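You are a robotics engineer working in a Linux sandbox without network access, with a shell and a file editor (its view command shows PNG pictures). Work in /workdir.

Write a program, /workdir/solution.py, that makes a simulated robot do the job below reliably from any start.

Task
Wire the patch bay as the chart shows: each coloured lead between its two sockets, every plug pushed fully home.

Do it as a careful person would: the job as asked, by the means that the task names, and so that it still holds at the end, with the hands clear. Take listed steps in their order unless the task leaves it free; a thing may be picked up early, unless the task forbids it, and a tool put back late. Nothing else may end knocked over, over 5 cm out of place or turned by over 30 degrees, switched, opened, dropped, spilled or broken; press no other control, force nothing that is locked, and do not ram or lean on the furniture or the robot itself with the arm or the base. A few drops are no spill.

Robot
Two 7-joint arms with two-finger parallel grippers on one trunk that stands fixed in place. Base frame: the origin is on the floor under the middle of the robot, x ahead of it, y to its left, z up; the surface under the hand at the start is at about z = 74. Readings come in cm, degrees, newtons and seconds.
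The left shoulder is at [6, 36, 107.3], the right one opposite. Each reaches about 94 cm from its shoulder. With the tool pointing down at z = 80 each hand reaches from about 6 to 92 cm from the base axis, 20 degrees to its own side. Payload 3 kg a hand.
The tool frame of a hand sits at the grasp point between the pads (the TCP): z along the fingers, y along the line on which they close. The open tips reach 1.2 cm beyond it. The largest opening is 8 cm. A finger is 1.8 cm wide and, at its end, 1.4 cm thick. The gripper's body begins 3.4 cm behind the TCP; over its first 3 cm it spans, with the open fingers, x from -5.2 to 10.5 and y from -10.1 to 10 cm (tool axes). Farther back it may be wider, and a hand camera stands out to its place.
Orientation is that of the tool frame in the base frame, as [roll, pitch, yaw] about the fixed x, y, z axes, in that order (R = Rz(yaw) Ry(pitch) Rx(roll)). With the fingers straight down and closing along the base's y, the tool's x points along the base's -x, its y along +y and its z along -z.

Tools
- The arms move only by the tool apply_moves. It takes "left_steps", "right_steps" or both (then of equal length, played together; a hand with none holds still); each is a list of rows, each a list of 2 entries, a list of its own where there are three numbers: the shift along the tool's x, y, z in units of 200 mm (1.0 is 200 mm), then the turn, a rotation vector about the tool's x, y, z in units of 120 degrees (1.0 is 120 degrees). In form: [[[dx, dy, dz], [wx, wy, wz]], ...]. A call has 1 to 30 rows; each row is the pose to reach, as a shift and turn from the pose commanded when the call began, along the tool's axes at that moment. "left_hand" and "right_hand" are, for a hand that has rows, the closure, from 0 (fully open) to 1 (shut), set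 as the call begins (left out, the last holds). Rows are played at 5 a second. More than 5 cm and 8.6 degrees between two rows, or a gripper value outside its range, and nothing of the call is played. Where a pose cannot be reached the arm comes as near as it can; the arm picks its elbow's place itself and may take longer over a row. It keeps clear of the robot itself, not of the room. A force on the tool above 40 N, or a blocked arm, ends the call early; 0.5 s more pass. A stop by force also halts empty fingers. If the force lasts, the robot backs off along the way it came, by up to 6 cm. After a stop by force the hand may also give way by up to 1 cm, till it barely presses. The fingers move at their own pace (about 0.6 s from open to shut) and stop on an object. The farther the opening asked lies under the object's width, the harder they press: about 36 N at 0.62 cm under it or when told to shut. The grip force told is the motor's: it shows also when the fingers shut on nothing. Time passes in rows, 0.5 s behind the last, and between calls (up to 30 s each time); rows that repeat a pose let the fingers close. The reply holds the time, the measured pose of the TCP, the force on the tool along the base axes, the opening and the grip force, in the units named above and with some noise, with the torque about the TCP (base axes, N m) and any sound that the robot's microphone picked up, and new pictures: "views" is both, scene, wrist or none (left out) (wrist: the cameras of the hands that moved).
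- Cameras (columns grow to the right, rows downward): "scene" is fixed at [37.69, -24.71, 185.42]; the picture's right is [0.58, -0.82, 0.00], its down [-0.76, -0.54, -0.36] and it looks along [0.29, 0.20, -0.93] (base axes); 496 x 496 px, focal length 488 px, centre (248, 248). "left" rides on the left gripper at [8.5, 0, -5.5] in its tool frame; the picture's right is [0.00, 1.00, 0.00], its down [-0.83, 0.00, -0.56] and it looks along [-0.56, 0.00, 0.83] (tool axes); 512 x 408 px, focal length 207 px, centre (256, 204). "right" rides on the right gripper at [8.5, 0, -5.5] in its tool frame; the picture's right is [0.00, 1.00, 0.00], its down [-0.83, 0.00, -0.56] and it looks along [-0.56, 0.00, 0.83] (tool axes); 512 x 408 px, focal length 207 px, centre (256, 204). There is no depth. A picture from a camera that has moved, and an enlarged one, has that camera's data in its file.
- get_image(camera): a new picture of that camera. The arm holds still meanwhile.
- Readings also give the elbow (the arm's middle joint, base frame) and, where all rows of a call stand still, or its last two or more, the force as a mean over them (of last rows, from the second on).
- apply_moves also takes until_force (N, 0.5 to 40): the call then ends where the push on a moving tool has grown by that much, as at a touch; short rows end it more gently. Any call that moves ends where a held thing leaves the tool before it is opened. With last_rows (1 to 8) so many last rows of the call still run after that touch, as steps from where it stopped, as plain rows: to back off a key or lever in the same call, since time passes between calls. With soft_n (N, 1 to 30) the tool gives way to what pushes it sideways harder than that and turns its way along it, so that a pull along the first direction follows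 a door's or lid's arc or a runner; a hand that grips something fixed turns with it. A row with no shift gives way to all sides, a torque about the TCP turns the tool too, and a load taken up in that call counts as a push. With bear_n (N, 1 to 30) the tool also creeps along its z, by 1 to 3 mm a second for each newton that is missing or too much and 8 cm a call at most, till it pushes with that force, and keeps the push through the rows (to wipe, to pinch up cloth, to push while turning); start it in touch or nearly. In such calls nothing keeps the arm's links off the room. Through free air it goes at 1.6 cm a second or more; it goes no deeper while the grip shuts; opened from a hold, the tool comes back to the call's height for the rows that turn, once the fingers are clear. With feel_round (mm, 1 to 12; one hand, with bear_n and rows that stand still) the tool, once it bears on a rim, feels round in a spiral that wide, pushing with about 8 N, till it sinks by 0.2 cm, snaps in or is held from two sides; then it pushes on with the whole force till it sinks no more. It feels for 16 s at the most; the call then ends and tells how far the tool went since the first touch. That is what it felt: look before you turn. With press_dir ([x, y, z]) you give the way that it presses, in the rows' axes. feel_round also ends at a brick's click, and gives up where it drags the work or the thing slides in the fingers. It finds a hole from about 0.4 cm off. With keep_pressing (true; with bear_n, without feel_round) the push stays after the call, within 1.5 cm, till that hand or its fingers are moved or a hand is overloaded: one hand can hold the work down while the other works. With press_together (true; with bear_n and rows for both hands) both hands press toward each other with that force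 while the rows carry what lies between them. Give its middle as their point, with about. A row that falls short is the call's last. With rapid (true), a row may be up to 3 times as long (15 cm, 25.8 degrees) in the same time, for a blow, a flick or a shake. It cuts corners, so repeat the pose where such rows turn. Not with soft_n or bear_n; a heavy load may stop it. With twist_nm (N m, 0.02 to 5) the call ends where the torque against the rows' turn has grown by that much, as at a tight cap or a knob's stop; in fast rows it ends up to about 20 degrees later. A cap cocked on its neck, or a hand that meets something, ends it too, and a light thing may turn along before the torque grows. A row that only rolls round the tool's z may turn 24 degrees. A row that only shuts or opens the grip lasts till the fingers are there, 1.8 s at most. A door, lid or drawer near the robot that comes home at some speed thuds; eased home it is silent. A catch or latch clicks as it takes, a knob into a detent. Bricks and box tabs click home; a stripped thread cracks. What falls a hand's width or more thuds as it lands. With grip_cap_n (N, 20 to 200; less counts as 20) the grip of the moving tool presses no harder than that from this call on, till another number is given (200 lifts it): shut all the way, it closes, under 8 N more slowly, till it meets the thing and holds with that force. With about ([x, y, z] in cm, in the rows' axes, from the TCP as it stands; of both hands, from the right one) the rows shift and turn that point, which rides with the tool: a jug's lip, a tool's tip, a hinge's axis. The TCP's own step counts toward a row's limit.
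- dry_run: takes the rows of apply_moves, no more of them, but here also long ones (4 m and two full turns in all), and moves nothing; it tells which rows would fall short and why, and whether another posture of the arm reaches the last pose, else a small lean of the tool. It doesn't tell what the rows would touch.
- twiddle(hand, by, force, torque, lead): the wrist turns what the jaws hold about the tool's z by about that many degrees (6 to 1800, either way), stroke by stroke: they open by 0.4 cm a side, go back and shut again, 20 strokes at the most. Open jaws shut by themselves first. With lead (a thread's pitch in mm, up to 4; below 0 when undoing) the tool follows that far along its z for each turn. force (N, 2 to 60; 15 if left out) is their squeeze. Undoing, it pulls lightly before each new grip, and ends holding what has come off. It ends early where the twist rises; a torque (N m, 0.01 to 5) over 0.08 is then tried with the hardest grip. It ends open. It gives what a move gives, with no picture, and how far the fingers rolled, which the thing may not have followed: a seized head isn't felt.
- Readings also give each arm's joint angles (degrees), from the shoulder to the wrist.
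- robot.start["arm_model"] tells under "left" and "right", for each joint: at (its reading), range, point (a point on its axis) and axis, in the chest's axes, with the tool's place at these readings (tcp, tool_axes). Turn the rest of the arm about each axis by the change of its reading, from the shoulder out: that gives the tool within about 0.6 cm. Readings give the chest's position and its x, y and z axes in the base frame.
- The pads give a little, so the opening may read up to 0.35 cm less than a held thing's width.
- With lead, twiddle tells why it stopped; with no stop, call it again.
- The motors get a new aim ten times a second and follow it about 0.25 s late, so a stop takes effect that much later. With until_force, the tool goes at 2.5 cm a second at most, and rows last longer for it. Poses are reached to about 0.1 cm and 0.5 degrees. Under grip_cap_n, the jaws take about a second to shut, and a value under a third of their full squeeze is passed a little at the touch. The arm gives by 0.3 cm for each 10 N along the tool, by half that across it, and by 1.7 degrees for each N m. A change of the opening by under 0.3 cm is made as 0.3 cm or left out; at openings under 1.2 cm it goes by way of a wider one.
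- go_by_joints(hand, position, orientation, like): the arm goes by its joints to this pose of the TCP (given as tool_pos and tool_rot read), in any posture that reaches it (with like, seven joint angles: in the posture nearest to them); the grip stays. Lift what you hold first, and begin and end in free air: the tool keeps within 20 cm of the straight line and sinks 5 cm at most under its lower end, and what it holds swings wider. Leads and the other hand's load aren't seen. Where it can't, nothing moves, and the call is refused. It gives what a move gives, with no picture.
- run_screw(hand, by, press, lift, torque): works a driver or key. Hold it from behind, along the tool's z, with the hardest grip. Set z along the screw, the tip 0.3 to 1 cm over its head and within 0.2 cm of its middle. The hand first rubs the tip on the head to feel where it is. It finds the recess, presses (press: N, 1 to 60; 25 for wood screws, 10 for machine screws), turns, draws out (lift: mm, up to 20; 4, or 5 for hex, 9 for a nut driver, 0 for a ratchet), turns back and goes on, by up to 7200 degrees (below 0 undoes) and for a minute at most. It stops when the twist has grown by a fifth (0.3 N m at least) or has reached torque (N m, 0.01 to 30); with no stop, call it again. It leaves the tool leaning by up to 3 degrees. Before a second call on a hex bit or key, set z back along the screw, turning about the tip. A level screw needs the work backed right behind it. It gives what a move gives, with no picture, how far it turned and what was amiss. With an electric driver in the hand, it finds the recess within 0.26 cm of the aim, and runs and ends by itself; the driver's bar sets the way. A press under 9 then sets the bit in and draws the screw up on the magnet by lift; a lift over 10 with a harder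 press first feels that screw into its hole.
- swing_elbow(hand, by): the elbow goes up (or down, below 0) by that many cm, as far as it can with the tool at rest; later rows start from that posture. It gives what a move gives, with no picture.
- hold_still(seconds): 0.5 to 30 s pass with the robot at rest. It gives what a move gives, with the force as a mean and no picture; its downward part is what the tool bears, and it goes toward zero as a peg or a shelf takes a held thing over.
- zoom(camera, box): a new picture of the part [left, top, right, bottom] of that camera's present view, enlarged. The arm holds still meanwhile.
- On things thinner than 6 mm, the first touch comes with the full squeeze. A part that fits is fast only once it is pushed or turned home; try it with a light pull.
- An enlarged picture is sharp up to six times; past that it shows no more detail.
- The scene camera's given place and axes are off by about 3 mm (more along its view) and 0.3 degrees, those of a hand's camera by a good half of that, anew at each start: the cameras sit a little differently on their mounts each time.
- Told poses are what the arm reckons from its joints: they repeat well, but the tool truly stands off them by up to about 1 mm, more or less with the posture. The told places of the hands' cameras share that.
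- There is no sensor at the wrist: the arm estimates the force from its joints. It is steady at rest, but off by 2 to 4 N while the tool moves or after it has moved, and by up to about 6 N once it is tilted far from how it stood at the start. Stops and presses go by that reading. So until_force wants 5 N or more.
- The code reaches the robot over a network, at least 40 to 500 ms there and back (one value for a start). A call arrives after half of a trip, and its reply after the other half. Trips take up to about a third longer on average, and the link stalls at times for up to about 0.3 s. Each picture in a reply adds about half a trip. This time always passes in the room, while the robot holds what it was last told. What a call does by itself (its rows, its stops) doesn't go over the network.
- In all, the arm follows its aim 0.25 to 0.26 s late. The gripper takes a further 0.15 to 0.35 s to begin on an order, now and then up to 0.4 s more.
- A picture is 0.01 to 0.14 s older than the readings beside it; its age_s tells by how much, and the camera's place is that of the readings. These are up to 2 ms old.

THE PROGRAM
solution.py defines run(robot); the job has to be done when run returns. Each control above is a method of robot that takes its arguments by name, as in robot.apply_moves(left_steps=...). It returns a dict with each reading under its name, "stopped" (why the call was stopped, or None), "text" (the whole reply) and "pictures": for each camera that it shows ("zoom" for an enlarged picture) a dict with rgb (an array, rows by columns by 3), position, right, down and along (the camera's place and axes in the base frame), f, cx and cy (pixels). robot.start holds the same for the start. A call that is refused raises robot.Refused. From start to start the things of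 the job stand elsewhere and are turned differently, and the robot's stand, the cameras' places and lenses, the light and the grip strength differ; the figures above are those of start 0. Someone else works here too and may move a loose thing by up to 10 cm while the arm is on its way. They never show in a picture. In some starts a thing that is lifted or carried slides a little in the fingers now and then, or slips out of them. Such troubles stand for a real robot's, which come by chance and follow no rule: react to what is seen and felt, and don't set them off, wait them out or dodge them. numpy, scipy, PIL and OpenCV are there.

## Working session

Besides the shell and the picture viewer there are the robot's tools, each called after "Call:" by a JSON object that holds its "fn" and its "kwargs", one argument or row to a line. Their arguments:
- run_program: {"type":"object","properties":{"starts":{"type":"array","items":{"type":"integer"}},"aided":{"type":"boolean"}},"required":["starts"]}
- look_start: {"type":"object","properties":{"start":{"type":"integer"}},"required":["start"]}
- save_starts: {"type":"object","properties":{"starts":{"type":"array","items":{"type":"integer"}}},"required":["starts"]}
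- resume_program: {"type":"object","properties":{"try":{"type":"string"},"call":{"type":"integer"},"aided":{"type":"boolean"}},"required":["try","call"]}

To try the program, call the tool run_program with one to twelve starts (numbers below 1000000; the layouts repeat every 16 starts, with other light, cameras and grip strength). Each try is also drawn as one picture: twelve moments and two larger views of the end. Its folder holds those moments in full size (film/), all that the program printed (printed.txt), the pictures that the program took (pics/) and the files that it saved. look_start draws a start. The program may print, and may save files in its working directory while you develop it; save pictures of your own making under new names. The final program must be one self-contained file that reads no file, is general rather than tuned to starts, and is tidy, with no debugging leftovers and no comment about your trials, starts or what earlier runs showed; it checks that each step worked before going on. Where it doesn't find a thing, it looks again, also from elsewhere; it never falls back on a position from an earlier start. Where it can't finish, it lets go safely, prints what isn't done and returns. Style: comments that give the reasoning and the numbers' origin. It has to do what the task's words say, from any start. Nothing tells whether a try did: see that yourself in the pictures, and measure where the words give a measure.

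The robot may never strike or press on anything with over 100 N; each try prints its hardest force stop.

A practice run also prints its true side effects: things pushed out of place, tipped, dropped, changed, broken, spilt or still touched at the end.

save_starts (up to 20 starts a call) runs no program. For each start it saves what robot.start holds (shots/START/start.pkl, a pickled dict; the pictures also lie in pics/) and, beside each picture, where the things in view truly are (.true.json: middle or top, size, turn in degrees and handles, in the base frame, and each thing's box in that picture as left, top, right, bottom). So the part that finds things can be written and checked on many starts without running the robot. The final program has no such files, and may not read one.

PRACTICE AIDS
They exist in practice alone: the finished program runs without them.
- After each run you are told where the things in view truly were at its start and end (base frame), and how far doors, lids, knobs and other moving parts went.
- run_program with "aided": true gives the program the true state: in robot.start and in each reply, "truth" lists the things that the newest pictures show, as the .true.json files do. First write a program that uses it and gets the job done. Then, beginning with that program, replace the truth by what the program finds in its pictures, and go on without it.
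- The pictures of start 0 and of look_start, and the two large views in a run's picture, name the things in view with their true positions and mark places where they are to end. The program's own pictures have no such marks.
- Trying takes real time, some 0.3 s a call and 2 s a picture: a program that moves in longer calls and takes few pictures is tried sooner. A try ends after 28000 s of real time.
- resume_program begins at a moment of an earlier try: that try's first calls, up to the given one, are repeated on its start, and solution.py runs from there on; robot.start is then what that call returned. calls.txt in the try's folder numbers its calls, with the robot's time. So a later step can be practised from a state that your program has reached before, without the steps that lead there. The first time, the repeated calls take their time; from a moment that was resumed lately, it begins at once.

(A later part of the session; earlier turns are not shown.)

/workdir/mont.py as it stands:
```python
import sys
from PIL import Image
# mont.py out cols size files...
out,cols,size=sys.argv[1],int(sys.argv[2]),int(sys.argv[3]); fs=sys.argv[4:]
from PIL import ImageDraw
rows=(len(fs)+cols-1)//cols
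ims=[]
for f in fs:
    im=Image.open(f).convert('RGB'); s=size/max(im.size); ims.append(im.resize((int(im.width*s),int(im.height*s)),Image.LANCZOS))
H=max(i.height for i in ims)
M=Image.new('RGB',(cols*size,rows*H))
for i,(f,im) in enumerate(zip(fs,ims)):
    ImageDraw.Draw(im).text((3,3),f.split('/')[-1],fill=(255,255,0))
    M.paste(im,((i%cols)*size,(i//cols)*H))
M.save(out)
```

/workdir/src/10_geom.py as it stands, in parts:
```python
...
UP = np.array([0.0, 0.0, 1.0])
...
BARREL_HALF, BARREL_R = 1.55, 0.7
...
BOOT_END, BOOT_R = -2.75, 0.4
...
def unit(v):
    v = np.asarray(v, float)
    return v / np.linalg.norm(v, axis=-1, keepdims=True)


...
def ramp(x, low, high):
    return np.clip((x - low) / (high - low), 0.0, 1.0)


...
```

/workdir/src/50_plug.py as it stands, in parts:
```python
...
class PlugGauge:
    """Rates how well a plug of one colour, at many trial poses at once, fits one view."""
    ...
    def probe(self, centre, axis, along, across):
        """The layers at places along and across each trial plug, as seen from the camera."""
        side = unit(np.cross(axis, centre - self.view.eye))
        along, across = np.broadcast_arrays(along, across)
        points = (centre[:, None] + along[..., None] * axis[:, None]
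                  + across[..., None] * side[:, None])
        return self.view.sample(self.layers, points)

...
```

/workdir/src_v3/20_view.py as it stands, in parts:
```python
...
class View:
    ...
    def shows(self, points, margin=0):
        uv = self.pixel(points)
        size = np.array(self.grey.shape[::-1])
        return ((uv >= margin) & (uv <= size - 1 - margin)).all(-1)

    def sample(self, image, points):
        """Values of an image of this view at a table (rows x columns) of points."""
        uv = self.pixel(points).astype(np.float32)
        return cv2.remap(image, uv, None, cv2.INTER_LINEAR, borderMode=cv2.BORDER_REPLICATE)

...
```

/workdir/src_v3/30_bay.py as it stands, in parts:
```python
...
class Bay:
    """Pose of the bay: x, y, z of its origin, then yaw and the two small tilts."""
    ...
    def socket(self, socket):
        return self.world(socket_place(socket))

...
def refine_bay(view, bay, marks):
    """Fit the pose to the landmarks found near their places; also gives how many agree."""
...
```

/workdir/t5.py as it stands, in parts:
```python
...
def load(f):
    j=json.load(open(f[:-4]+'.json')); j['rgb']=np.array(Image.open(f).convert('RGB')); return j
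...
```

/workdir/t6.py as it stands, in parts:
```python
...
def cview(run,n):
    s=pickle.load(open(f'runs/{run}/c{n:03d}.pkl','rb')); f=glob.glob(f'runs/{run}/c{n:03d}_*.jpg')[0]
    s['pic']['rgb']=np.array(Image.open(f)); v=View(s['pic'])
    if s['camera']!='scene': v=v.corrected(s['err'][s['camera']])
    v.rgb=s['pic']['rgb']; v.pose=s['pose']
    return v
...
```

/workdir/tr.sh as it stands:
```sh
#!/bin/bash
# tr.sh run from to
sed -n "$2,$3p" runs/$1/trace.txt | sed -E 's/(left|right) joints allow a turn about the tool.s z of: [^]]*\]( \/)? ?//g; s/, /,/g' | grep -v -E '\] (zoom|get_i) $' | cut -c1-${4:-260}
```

```bash
cd /workdir; for r in 49 52 54 55; do echo "## $r"; sed -n '10,$p' runs/029_start$r/log.txt | grep -v -E '\] (bay|width|fixed) ' | cut -c1-200; done
```

```text
## 49
[14 18s] orange [([64.7, -30.5, 205.2], 0.63), ([66.4, -34.3, 205.8], 0.59)]
[14 18s] order ['purple', 'red', 'yellow', 'blue', 'orange', 'green']
[14 18s] ===== purple
[18 28s] found left [([55.4, 17.1, 74.7, 147.6, 0.0], 0.7), ([57.7, 20.6, 74.7, 147.8, 0.0], 0.7)]
[18 28s] costs [(6.6, 'left', 'barrel'), (14.4, 'left', 'pin'), (6.9, 'left', 'barrel'), (14.4, 'left', 'pin'), (8.5, 'right', 'barrel'), (16.2, 'right', 'pin'), (9.2, 'right', 'barrel'), (16.6, 'righ
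[22 37s] grip [ 55.41  17.06  75.32 -32.32   0.     0.  ] 0.38 2.85 touched False 75.3
[23 38s] RECOVER entry [62.1  12.91 74.2 ]
[26 42s] RECOVER draw [ 62.1   12.91  86.5  -32.3    0.     0.  ] [ 0.5  1.4 -8.2] True [ 0.15 -0.07 -0.04]
[28 44s] RECOVER draw [ 61.95  12.98  91.   -32.3    0.     0.  ] [  0.8   1.2 -10. ] True [-2.75 -0.13  0.06]
[36 55s] RECOVER drawn [-1.21  0.18  0.    5.3  -0.03 -0.37] [-1.   0.8 -0.2]
[46 77s] found left [([37.1, 11.2, 74.7, 140.0, 0.0], 0.7)]
[46 77s] costs [(6.3, 'left', 'pin'), (7.7, 'right', 'pin')]
[46 77s] ===== yellow
[49 84s] found left [([45.7, -22.3, 74.7, 156.3, 0.0], 0.7), ([47.3, -18.4, 74.7, 157.0, 0.0], 0.7)]
[49 84s] costs [(6.8, 'left', 'pin'), (6.6, 'left', 'pin'), (8.0, 'right', 'pin'), (8.0, 'right', 'pin')]
[49 84s] RECOVER not caught
[49 84s] CHECK [-1.3   0.12 -0.12  5.27 -0.17 -0.19]
## 52
[14 16s] orange [([54.1, -26.5, 195.1], 0.68), ([53.4, -23.0, 198.8], 0.65)]
[14 16s] order ['yellow', 'orange', 'red', 'purple', 'green', 'blue']
[14 16s] ===== yellow
[18 27s] found left [([49.2, -11.4, 74.7, 161.2, 0.0], 0.7), ([47.9, -15.4, 74.7, 159.7, 0.0], 0.7)]
[18 27s] costs [(6.4, 'left', 'barrel'), (14.4, 'left', 'pin'), (6.6, 'left', 'barrel'), (14.4, 'left', 'pin'), (8.3, 'right', 'barrel'), (16.3, 'right', 'pin'), (8.3, 'right', 'barrel'), (16.3, 'righ
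[22 36s] grip [ 49.2  -11.43  75.32 -19.23   0.     0.  ] 0.0 2.85 touched False 75.34
[23 37s] RECOVER entry [ 60.07 -15.2   74.2 ]
[26 41s] RECOVER draw [ 60.07 -15.2   87.74 -19.6    0.     0.  ] [-2.3 -0.4 -5.4] True [ 2.01 -0.81  0.06]
[28 43s] RECOVER draw [ 58.06 -14.4   92.24 -19.6    0.     0.  ] [ 0.9 -1.3 -8.5] True [ 2.92 -1.18  0.03]
[36 53s] RECOVER drawn [ 1.41 -0.43  0.02  5.63  0.3   0.6 ] [-0.8  0.4  1.1]
[46 72s] found left [([42.4, 7.2, 74.7, 54.9, 0.0], 0.67)]
[46 72s] costs [(6.6, 'left', 'pin'), (8.5, 'right', 'pin')]
[46 72s] ===== orange
[49 78s] found right [([54.1, -26.5, 74.7, 194.2, 0.0], 0.69), ([53.3, -24.1, 74.7, 209.9, 0.0], 0.68)]
[49 78s] costs [(216.0, 'left', 'barrel'), (117.7, 'left', 'pin'), (115.8, 'left', 'barrel'), (20.6, 'left', 'pin'), (125.2, 'right', 'barrel'), (27.0, 'right', 'pin'), (125.2, 'right', 'barrel'), (30
[53 88s] grip [ 50.6  -25.8   75.32  30.88   0.     0.  ] 2.3 2.1 touched True 76.24
[53 88s] TROUBLE something is in the way of the orange plug
[54 91s] CHECK [ 1.31 -0.59 -0.14  5.82  0.05  0.6 ]
## 54
[14 18s] orange [([64.0, -24.3, 196.0], 0.62), ([65.1, -28.3, 196.4], 0.61)]
[14 18s] order ['yellow', 'purple', 'red', 'orange', 'green', 'blue']
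[14 18s] ===== yellow
[18 28s] found left [([56.5, -12.4, 74.7, 181.3, 0.0], 0.7), ([56.4, -8.2, 74.7, 181.0, 0.0], 0.7)]
[18 28s] costs [(7.0, 'left', 'barrel'), (15.0, 'left', 'pin'), (7.0, 'left', 'barrel'), (15.0, 'left', 'pin'), (8.2, 'right', 'barrel'), (16.2, 'right', 'pin'), (8.2, 'right', 'barrel'), (16.2, 'righ
[22 37s] grip [ 56.43 -12.46  75.32   1.26   0.     0.  ] 0.0 2.85 touched False 75.3
[23 38s] RECOVER entry [ 62.93 -12.54  74.2 ]
[27 43s] RECOVER draw [ 62.93 -12.54  91.     1.4    0.     0.  ] [-1.1 -1.3 -5.3] True [ 0.6  -0.19  0.1 ]
[35 54s] RECOVER drawn [ 0.24 -0.06  0.03  0.95 -0.12  0.26] [-0.5 -0.7 -0.9]
[45 74s] found left [([48.1, 3.0, 74.7, 58.2, 0.0], 0.67)]
[45 74s] costs [(7.0, 'left', 'pin'), (8.2, 'right', 'pin')]
[45 74s] ===== purple
[48 82s] found right [([54.2, 15.6, 74.7, 192.3, 0.0], 0.7), ([55.0, 11.5, 74.7, 191.9, 0.0], 0.7)]
[48 82s] costs [(8.2, 'left', 'barrel'), (16.2, 'left', 'pin'), (8.2, 'left', 'barrel'), (16.2, 'left', 'pin'), (7.1, 'right', 'barrel'), (15.0, 'right', 'pin'), (7.0, 'right', 'barrel'), (15.0, 'righ
[52 91s] grip [54.96 11.55 75.32 11.73  0.    0.  ] 0.0 2.85 touched False 75.31
[53 92s] RECOVER entry [62.13 13.13 74.2 ]
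[56 96s] RECOVER draw [62.13 13.13 86.5  12.    0.    0.  ] [-2.9 -0.7 -7.7] True [1.68 0.98 0.05]
[58 98s] RECOVER draw [60.46 12.14 91.   12.    0.    0.  ] [ -1.6   1.8 -11.8] True [2.58 1.46 0.38]
[66 108s] RECOVER drawn [ 0.92  0.41  0.07 -3.86 -0.2  -0.38] [-1.6 -0.9  0.9]
[76 128s] found right [([51.9, -10.2, 74.7, 292.3, 0.0], 0.63)]
[76 128s] costs [(8.7, 'left', 'pin'), (7.4, 'right', 'pin')]
[76 128s] ===== red
[79 134s] found left [([52.7, 28.2, 74.7, 152.4, 0.0], 0.7), ([47.7, 23.7, 74.7, 159.1, 0.0], 0.7)]
[79 134s] costs [(17.8, 'left', 'barrel'), (25.8, 'left', 'pin'), (17.8, 'left', 'barrel'), (25.8, 'left', 'pin'), (108.9, 'right', 'barrel'), (116.9, 'right', 'pin'), (8.3, 'right', 'barrel'), (16.2,
[83 145s] grip [ 47.58  23.9   75.65 -21.68   0.     0.  ] 0.0 2.85 touched False 75.7
[84 146s] RECOVER entry [63.74 15.93 74.2 ]
[88 153s] RECOVER draw [ 63.74  15.93  97.43 -21.6    0.     0.  ] [ 0.  -0.6 -8.5] True [1.05 0.49 0.05]
[95 161s] RECOVER drawn [ 0.36  0.1   0.09 -1.26 -0.04 -0.21] [-1.6 -0.7  0.8]
[105 180s] found right [([44.2, -24.3, 74.7, 286.5, 0.0], 0.69)]
[105 180s] costs [(18.9, 'left', 'pin'), (6.7, 'right', 'pin')]
[105 180s] CHECK [ 1.48  0.7  -0.07 -4.31 -0.73 -0.66]
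## 55
[14 16s] orange [([63.3, -24.3, 183.4], 0.55)]
[14 16s] order ['purple', 'yellow', 'green', 'red', 'orange', 'blue']
[14 16s] ===== purple
[18 27s] found right [([44.0, 14.5, 74.7, 147.2, 0.0], 0.69), ([46.3, 18.0, 74.7, 147.0, 0.0], 0.67)]
[18 27s] costs [(7.6, 'left', 'barrel'), (15.6, 'left', 'pin'), (7.6, 'left', 'barrel'), (15.6, 'left', 'pin'), (6.3, 'right', 'barrel'), (14.3, 'right', 'pin'), (6.7, 'right', 'barrel'), (14.7, 'righ
[22 35s] grip [ 43.95  14.54  75.32 -33.06   0.     0.  ] 0.0 2.85 touched False 75.31
[23 36s] RECOVER entry [52.41  8.27 74.2 ]
[26 40s] RECOVER draw [ 52.41   8.27  86.88 -33.1    0.     0.  ] [-0.5 -0.2 -9.2] True [ 0.07 -0.08 -0.01]
[28 42s] RECOVER draw [ 52.34   8.35  91.38 -33.1    0.     0.  ] [-1.  -0.6 -8.5] True [ 0.05 -0.06 -0.04]
[30 43s] RECOVER draw [ 52.29   8.41  95.88 -33.1    0.     0.  ] [ 0.7  0.6 -5.3] True [ 0.01 -0.08 -0.05]
[37 52s] RECOVER drawn [-0.02 -0.1   0.02  0.14 -0.58  0.18] [ 0.3  1.  -1.4]
[47 71s] found right [([37.6, -8.6, 74.7, 263.0, 0.0], 0.68)]
[47 71s] costs [(107.6, 'left', 'pin'), (5.9, 'right', 'pin')]
[47 71s] CHECK [-0.24 -0.13 -0.06 -0.21 -0.96 -0.31]
```

```bash
cd /workdir && python mont.py v/a.png 3 430 runs/029_start49/c046_zoom.jpg runs/029_start52/c046_zoom.jpg runs/029_start52/c049_zoom.jpg runs/029_start54/c045_zoom.jpg runs/029_start54/c076_zoom.jpg runs/029_start55/c047_zoom.jpg; ./tr.sh 029_start49 36 46 200; ./tr.sh 029_start55 37 47 200
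```

```text
[37 57.5s] apply | l [40.0,13.2,119.9,-61.2,-0.3,-0.2] w1.30 F[0,0,-2] J[2,-31,25,127,13,81,-39] 
[38 60.0s] apply | l [40.1,-23.3,119.9,-89.9,0.3,0.3] w1.30 F[0,1,-1] J[32,32,45,62,-22,94,-19] | r [46.0,-53.3,101.0,45.1,0.1,0.2] w7.99 F[0,0,1] J[-20,-15,-3,145,-1,50,-68] 
[39 64.1s] apply | l [40.0,10.8,80.8,-90.0,-15.3,-0.3] w1.30 F[0,0,2] J[-2,17,38,154,32,4,-87] 
[40 66.1s] apply | l [40.0,10.9,78.0,-90.0,-14.8,-0.1] w1.30 F[-4,3,7] J[2,23,34,153,29,0,-87] 
[41 68.7s] apply | l [40.0,11.0,78.1,-90.0,-14.8,-0.1] w5.00 F[-2,1,1] J[1,22,34,153,30,0,-87] 
[42 70.8s] apply | l [40.1,10.7,100.7,-90.3,0.0,0.1] w5.00 F[1,1,-1] J[-1,-20,37,146,16,51,-66] 
[43 73.1s] go_by | l [46.0,36.0,101.0,-45.0,0.1,0.2] w5.00 F[-1,2,0] J[-12,-21,12,150,5,51,-49] 
[44 74.4s] go_by | r [46.0,-36.0,101.0,44.9,0.1,-0.0] w7.99 F[0,0,2] J[-11,-22,11,151,5,51,-49] 
[45 77.3s] apply | l [39.0,20.8,96.0,-0.1,-0.4,-0.2] w2.09 F[1,0,0] J[-6,-26,33,160,20,44,10] 
[38 54.4s] apply | r [38.0,8.5,120.0,28.3,0.0,-0.2] w1.27 F[1,0,1] J[14,-3,39,103,2,80,24] 
[39 56.9s] apply | r [38.0,25.8,120.0,90.1,-0.1,0.2] w1.27 F[0,1,0] J[36,36,47,57,-26,96,-17] 
[40 60.9s] apply | r [37.9,-8.3,80.9,90.1,-14.9,-0.2] w1.32 F[0,1,2] J[0,17,40,155,23,3,-76] 
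[41 63.1s] apply | r [38.0,-8.2,77.8,89.7,-15.1,0.2] w1.32 F[1,0,2] J[4,24,35,154,21,-3,-75] 
[42 64.2s] apply | r [38.0,-8.2,77.8,89.7,-15.1,0.2] w5.02 F[1,0,2] J[4,24,35,154,21,-3,-75] 
[43 66.2s] apply | r [38.0,-8.1,101.0,90.4,0.1,-0.1] w5.02 F[1,1,-1] J[-6,-24,46,145,21,54,-66] 
[44 67.9s] go_by | r [46.0,-36.0,101.0,44.8,-0.3,-0.1] w5.02 F[2,2,0] J[-12,-22,12,151,6,50,-49] 
[45 69.3s] go_by | l [46.0,36.0,100.9,-45.2,0.1,-0.1] w7.99 F[1,2,0] J[-12,-22,12,151,5,51,-49] 
[46 71.3s] apply | r [37.0,-18.2,96.0,0.0,0.2,0.2] w2.11 F[0,0,1] J[-3,-28,36,160,22,46,13] 
```

View /workdir/v/a.png

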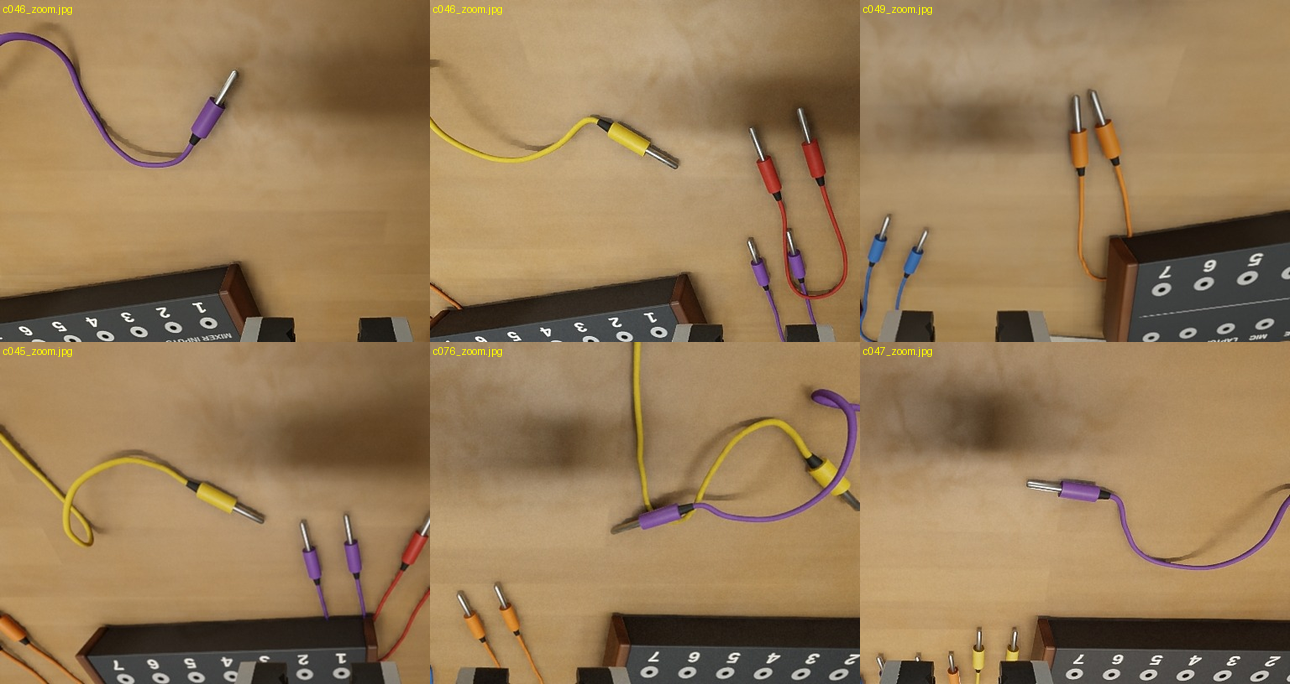

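```bash
cd /workdir && grep CHECK runs/024_start51/log.txt; tail -8 runs/024_start51/log.txt | cut -c1-120; ls runs/024_start51/c35*.jpg runs/024_start51/c34[89]*.jpg; python mont.py v/a.png 2 640 $(ls runs/024_start51/c*_zoom.jpg | tail -4)
```

```text
[354 723s] CHECK 4 {(-1, 1): (0.05, 5.0), (1, 2): (0.13, 2.3), (-1, 5): (0.05, 4.4), (1, 3): (0.03, 2.6), (-1, 2): (0.05, 4.8), (1, 1): (0.0, 2.9), (-1, 4): (0.05, 4.3), (1, 6): (0.0, 3.5), (-1, 7): (0.15, 2.3), (1, 5): (0.18, 2.0), (-1, 3): (0.15, 4.0), (1, 4): (0.05, 3.1)}
[339 692s] bay [63.18 -3.41 78.88 -0.59  0.25  0.14] 14
[341 698s] feel [-0.16  0.04 -3.91 -0.2  -0.8   0.2 ] depth 3.13 True stopped in row 3 (left hand): it sank and bears ag
[350 716s] bay [63.06 -3.18 78.8  -0.52  0.12  0.13] 11
[351 716s] bay [63.01 -3.4  78.87 -0.7   0.1  -0.08] 9
[353 723s] bay [63.06 -3.28 78.91 -0.56  0.15  0.04] 10
[354 723s] bay [63.08 -3.47 78.86 -0.48  0.06  0.04] 12
[354 723s] CHECK 4 {(-1, 1): (0.05, 5.0), (1, 2): (0.13, 2.3), (-1, 5): (0.05, 4.4), (1, 3): (0.03, 2.6), (-1, 2): (0.05
[354 723s] END 12
runs/024_start51/c350_zoom.jpg
runs/024_start51/c351_zoom.jpg
runs/024_start51/c353_zoom.jpg
runs/024_start51/c354_zoom.jpgls: cannot access 'runs/024_start51/c34[89]*.jpg': No such file or directory
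```

View /workdir/v/a.png

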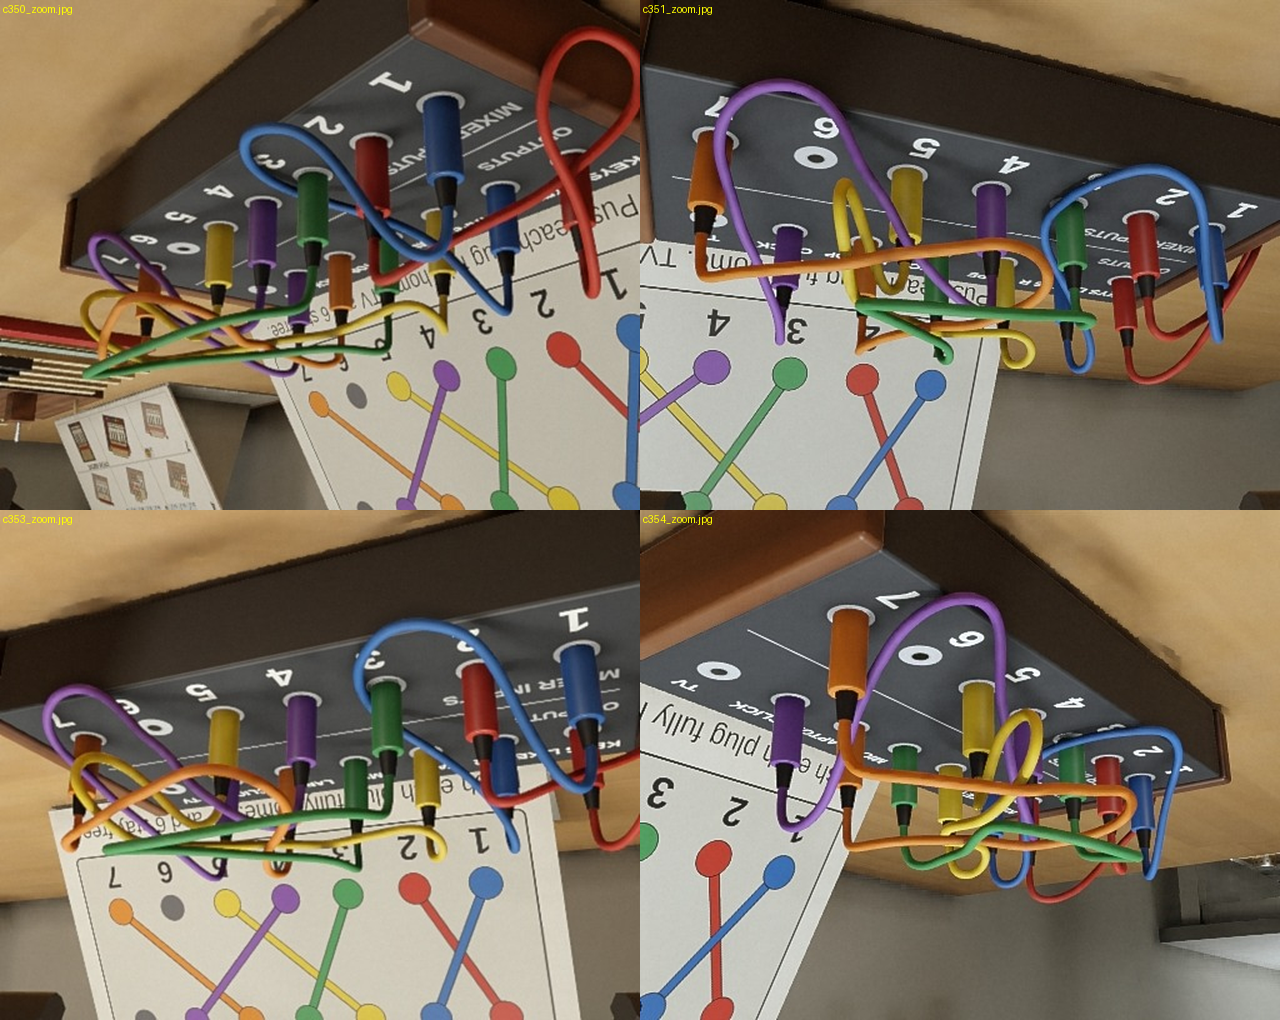

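```bash
cd /workdir && cat > t11.py <<'EOF'
exec(open('t6.py').read().split("if __name__")[0])
import sys
run=sys.argv[1]
pose,marks,seated=pickle.load(open(f'runs/{run}/final.pkl','rb'))
ns=[int(f.split('/c')[-1][:3]) for f in sorted(glob.glob(f'runs/{run}/c*_zoom.jpg'))[-4:]]
rows=[]
for n in ns:
    v=cview(run,n); bay,c=refine_bay(v,Bay(pose),marks); row=[]
    for s in sorted(seated):
        p=bay.socket(s); side=unit(np.cross(UP,p-v.eye))
        zs=np.arange(4.5,-1,-0.025); xs=np.arange(-1.3,1.3,0.025)
        P=p+zs[:,None,None]*UP+xs[None,:,None]*side
        im=v.sample(v.rgb,P).copy()
        for z in (0,3.1): im[int((4.5-z)/0.025),:12]=(255,0,255); im[int((4.5-z)/0.025),-12:]=(255,0,255)
        row.append(im)
    rows.append(np.hstack(row))
Image.fromarray(np.vstack(rows)).save('v/a.png')
EOF
python t11.py 024_start51
```

```text
(no output)
```

View /workdir/v/a.png

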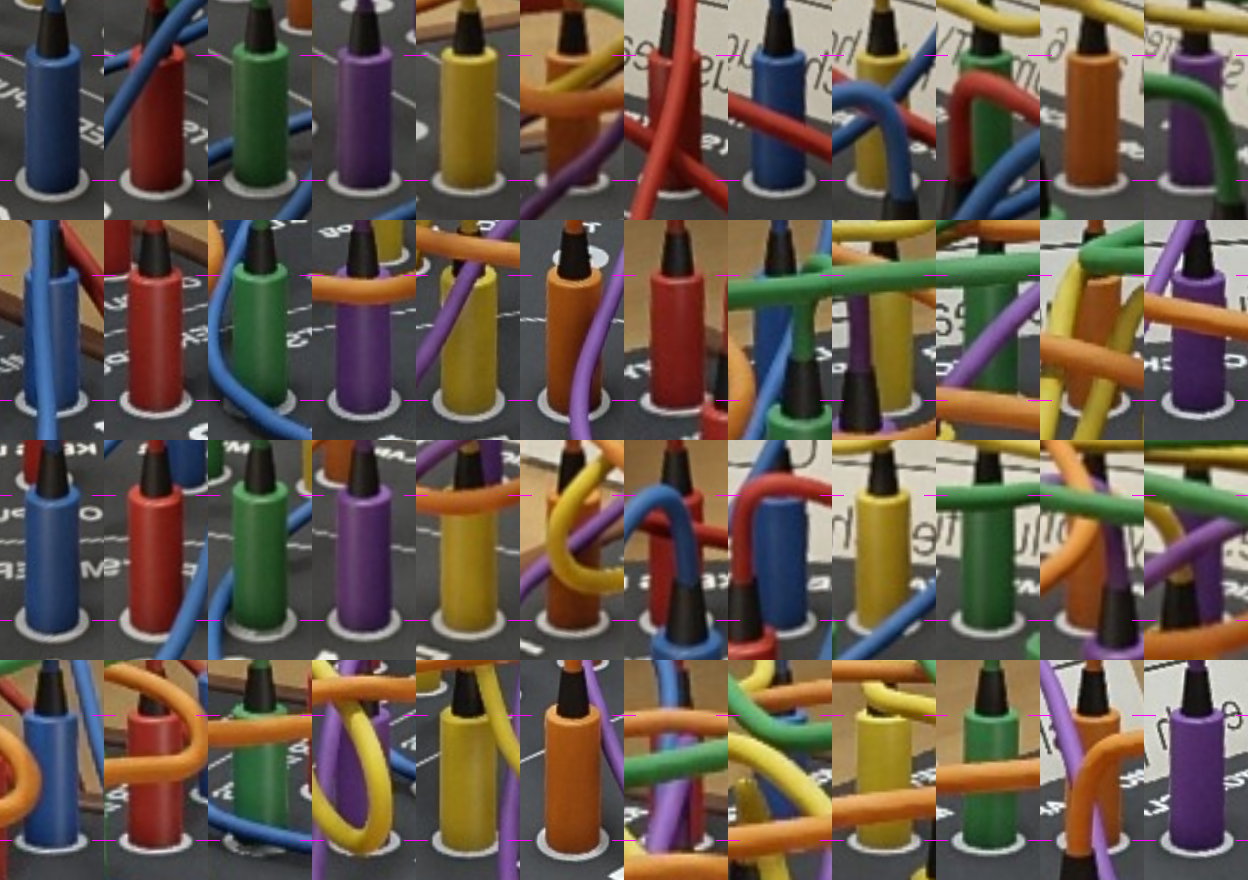

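```bash
cd /workdir && cat > t12.py <<'EOF'
exec(open('t6.py').read().split("if __name__")[0])
import sys
np.set_printoptions(precision=2,suppress=True,linewidth=170)
def seat_gap2(view, bay, colour, socket):
    """How high a plug stands over its seat, by the edge between barrel and boot, and how plainly that shows."""
    mouth, down = bay.socket(socket), -bay.axes[:, 2]
    gauge = PlugGauge(view, colour, mouth, 0.08)
    gaps = np.arange(-0.3, 3.0, 0.02)
    toward = unit(view.eye - mouth + 3 * down)
    # The edge that shows is the near side of the boot's foot.
    near = BOOT_R * unit(toward - (toward @ down) * down)
    edge = mouth + near - (2 * BARREL_HALF + gaps[:, None]) * down
    axis = np.tile(down, (len(gaps), 1))
    def layer(start, end, across):
        return gauge.probe(edge, axis, np.linspace(start, end, 4), across)
    barrel = np.min([layer(0.1, 0.7, a)[..., 0].mean(1) for a in (-0.3, 0, 0.3)], 0)
    boot = np.max([layer(-0.7, -0.15, a)[..., 0].mean(1) for a in (-0.15, 0, 0.15)], 0)
    dark = layer(0.1, 0.7, 0.0)[..., 1].mean(1) - layer(-0.7, -0.15, 0.0)[..., 1].max(1)
    step = sum(layer(0.02, 0.1, a)[..., 1].mean(1) - layer(-0.1, -0.02, a)[..., 1].mean(1) for a in (-0.15, 0, 0.15)) / 3
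    plain = np.maximum(barrel - boot, 0) * ramp(dark, 0.0, 0.3)
    best = (plain * step).argmax()
    return gaps[best], plain[best]
if __name__=='__main__':
  for run in sys.argv[1:]:
    pose,marks,seated=pickle.load(open(f'runs/{run}/final.pkl','rb'))
    ns=[int(f.split('/c')[-1][:3]) for f in sorted(glob.glob(f'runs/{run}/c*_zoom.jpg'))[-4:]]
    sights=[]
    for n in ns:
        v=cview(run,n); bay,c=refine_bay(v,Bay(pose),marks); sights.append((v,bay))
    for s in sorted(seated):
        r=np.array([seat_gap2(v,b,seated[s],s) for v,b in sights])
        print(s,seated[s].ljust(7),r[:,0],r[:,1])
EOF
python t12.py 024_start51
```

```text
(-1, 1) blue    [ 0.14 -0.3   0.12  0.12] [0.76 0.   0.79 0.8 ]
(-1, 2) red     [-0.3   0.12  0.14  0.02] [0.   0.64 0.83 0.06]
(-1, 3) green   [0.24 0.22 0.24 0.32] [0.72 0.8  0.77 0.14]
(-1, 4) purple  [ 0.16  0.08  0.16 -0.3 ] [0.79 0.19 0.76 0.  ]
(-1, 5) yellow  [ 0.16 -0.3   0.28  0.14] [0.82 0.   0.19 0.86]
(-1, 7) orange  [-0.3   0.12 -0.3   0.14] [0.   0.78 0.   0.82]
(1, 1) red     [-0.3   0.12 -0.3   0.4 ] [0.   0.73 0.   0.01]
(1, 2) blue    [ 0.14  0.04 -0.3  -0.3 ] [0.82 0.02 0.   0.  ]
(1, 3) yellow  [ 0.16 -0.3   0.16 -0.3 ] [0.43 0.   0.85 0.  ]
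(1, 4) green   [0.14 0.6  0.48 0.14] [0.05 0.28 0.77 0.75]
(1, 5) orange  [ 0.14 -0.3  -0.3   0.18] [0.67 0.   0.   0.22]
(1, 6) purple  [0.14 0.14 0.36 0.14] [0.24 0.33 0.   0.8 ]
```

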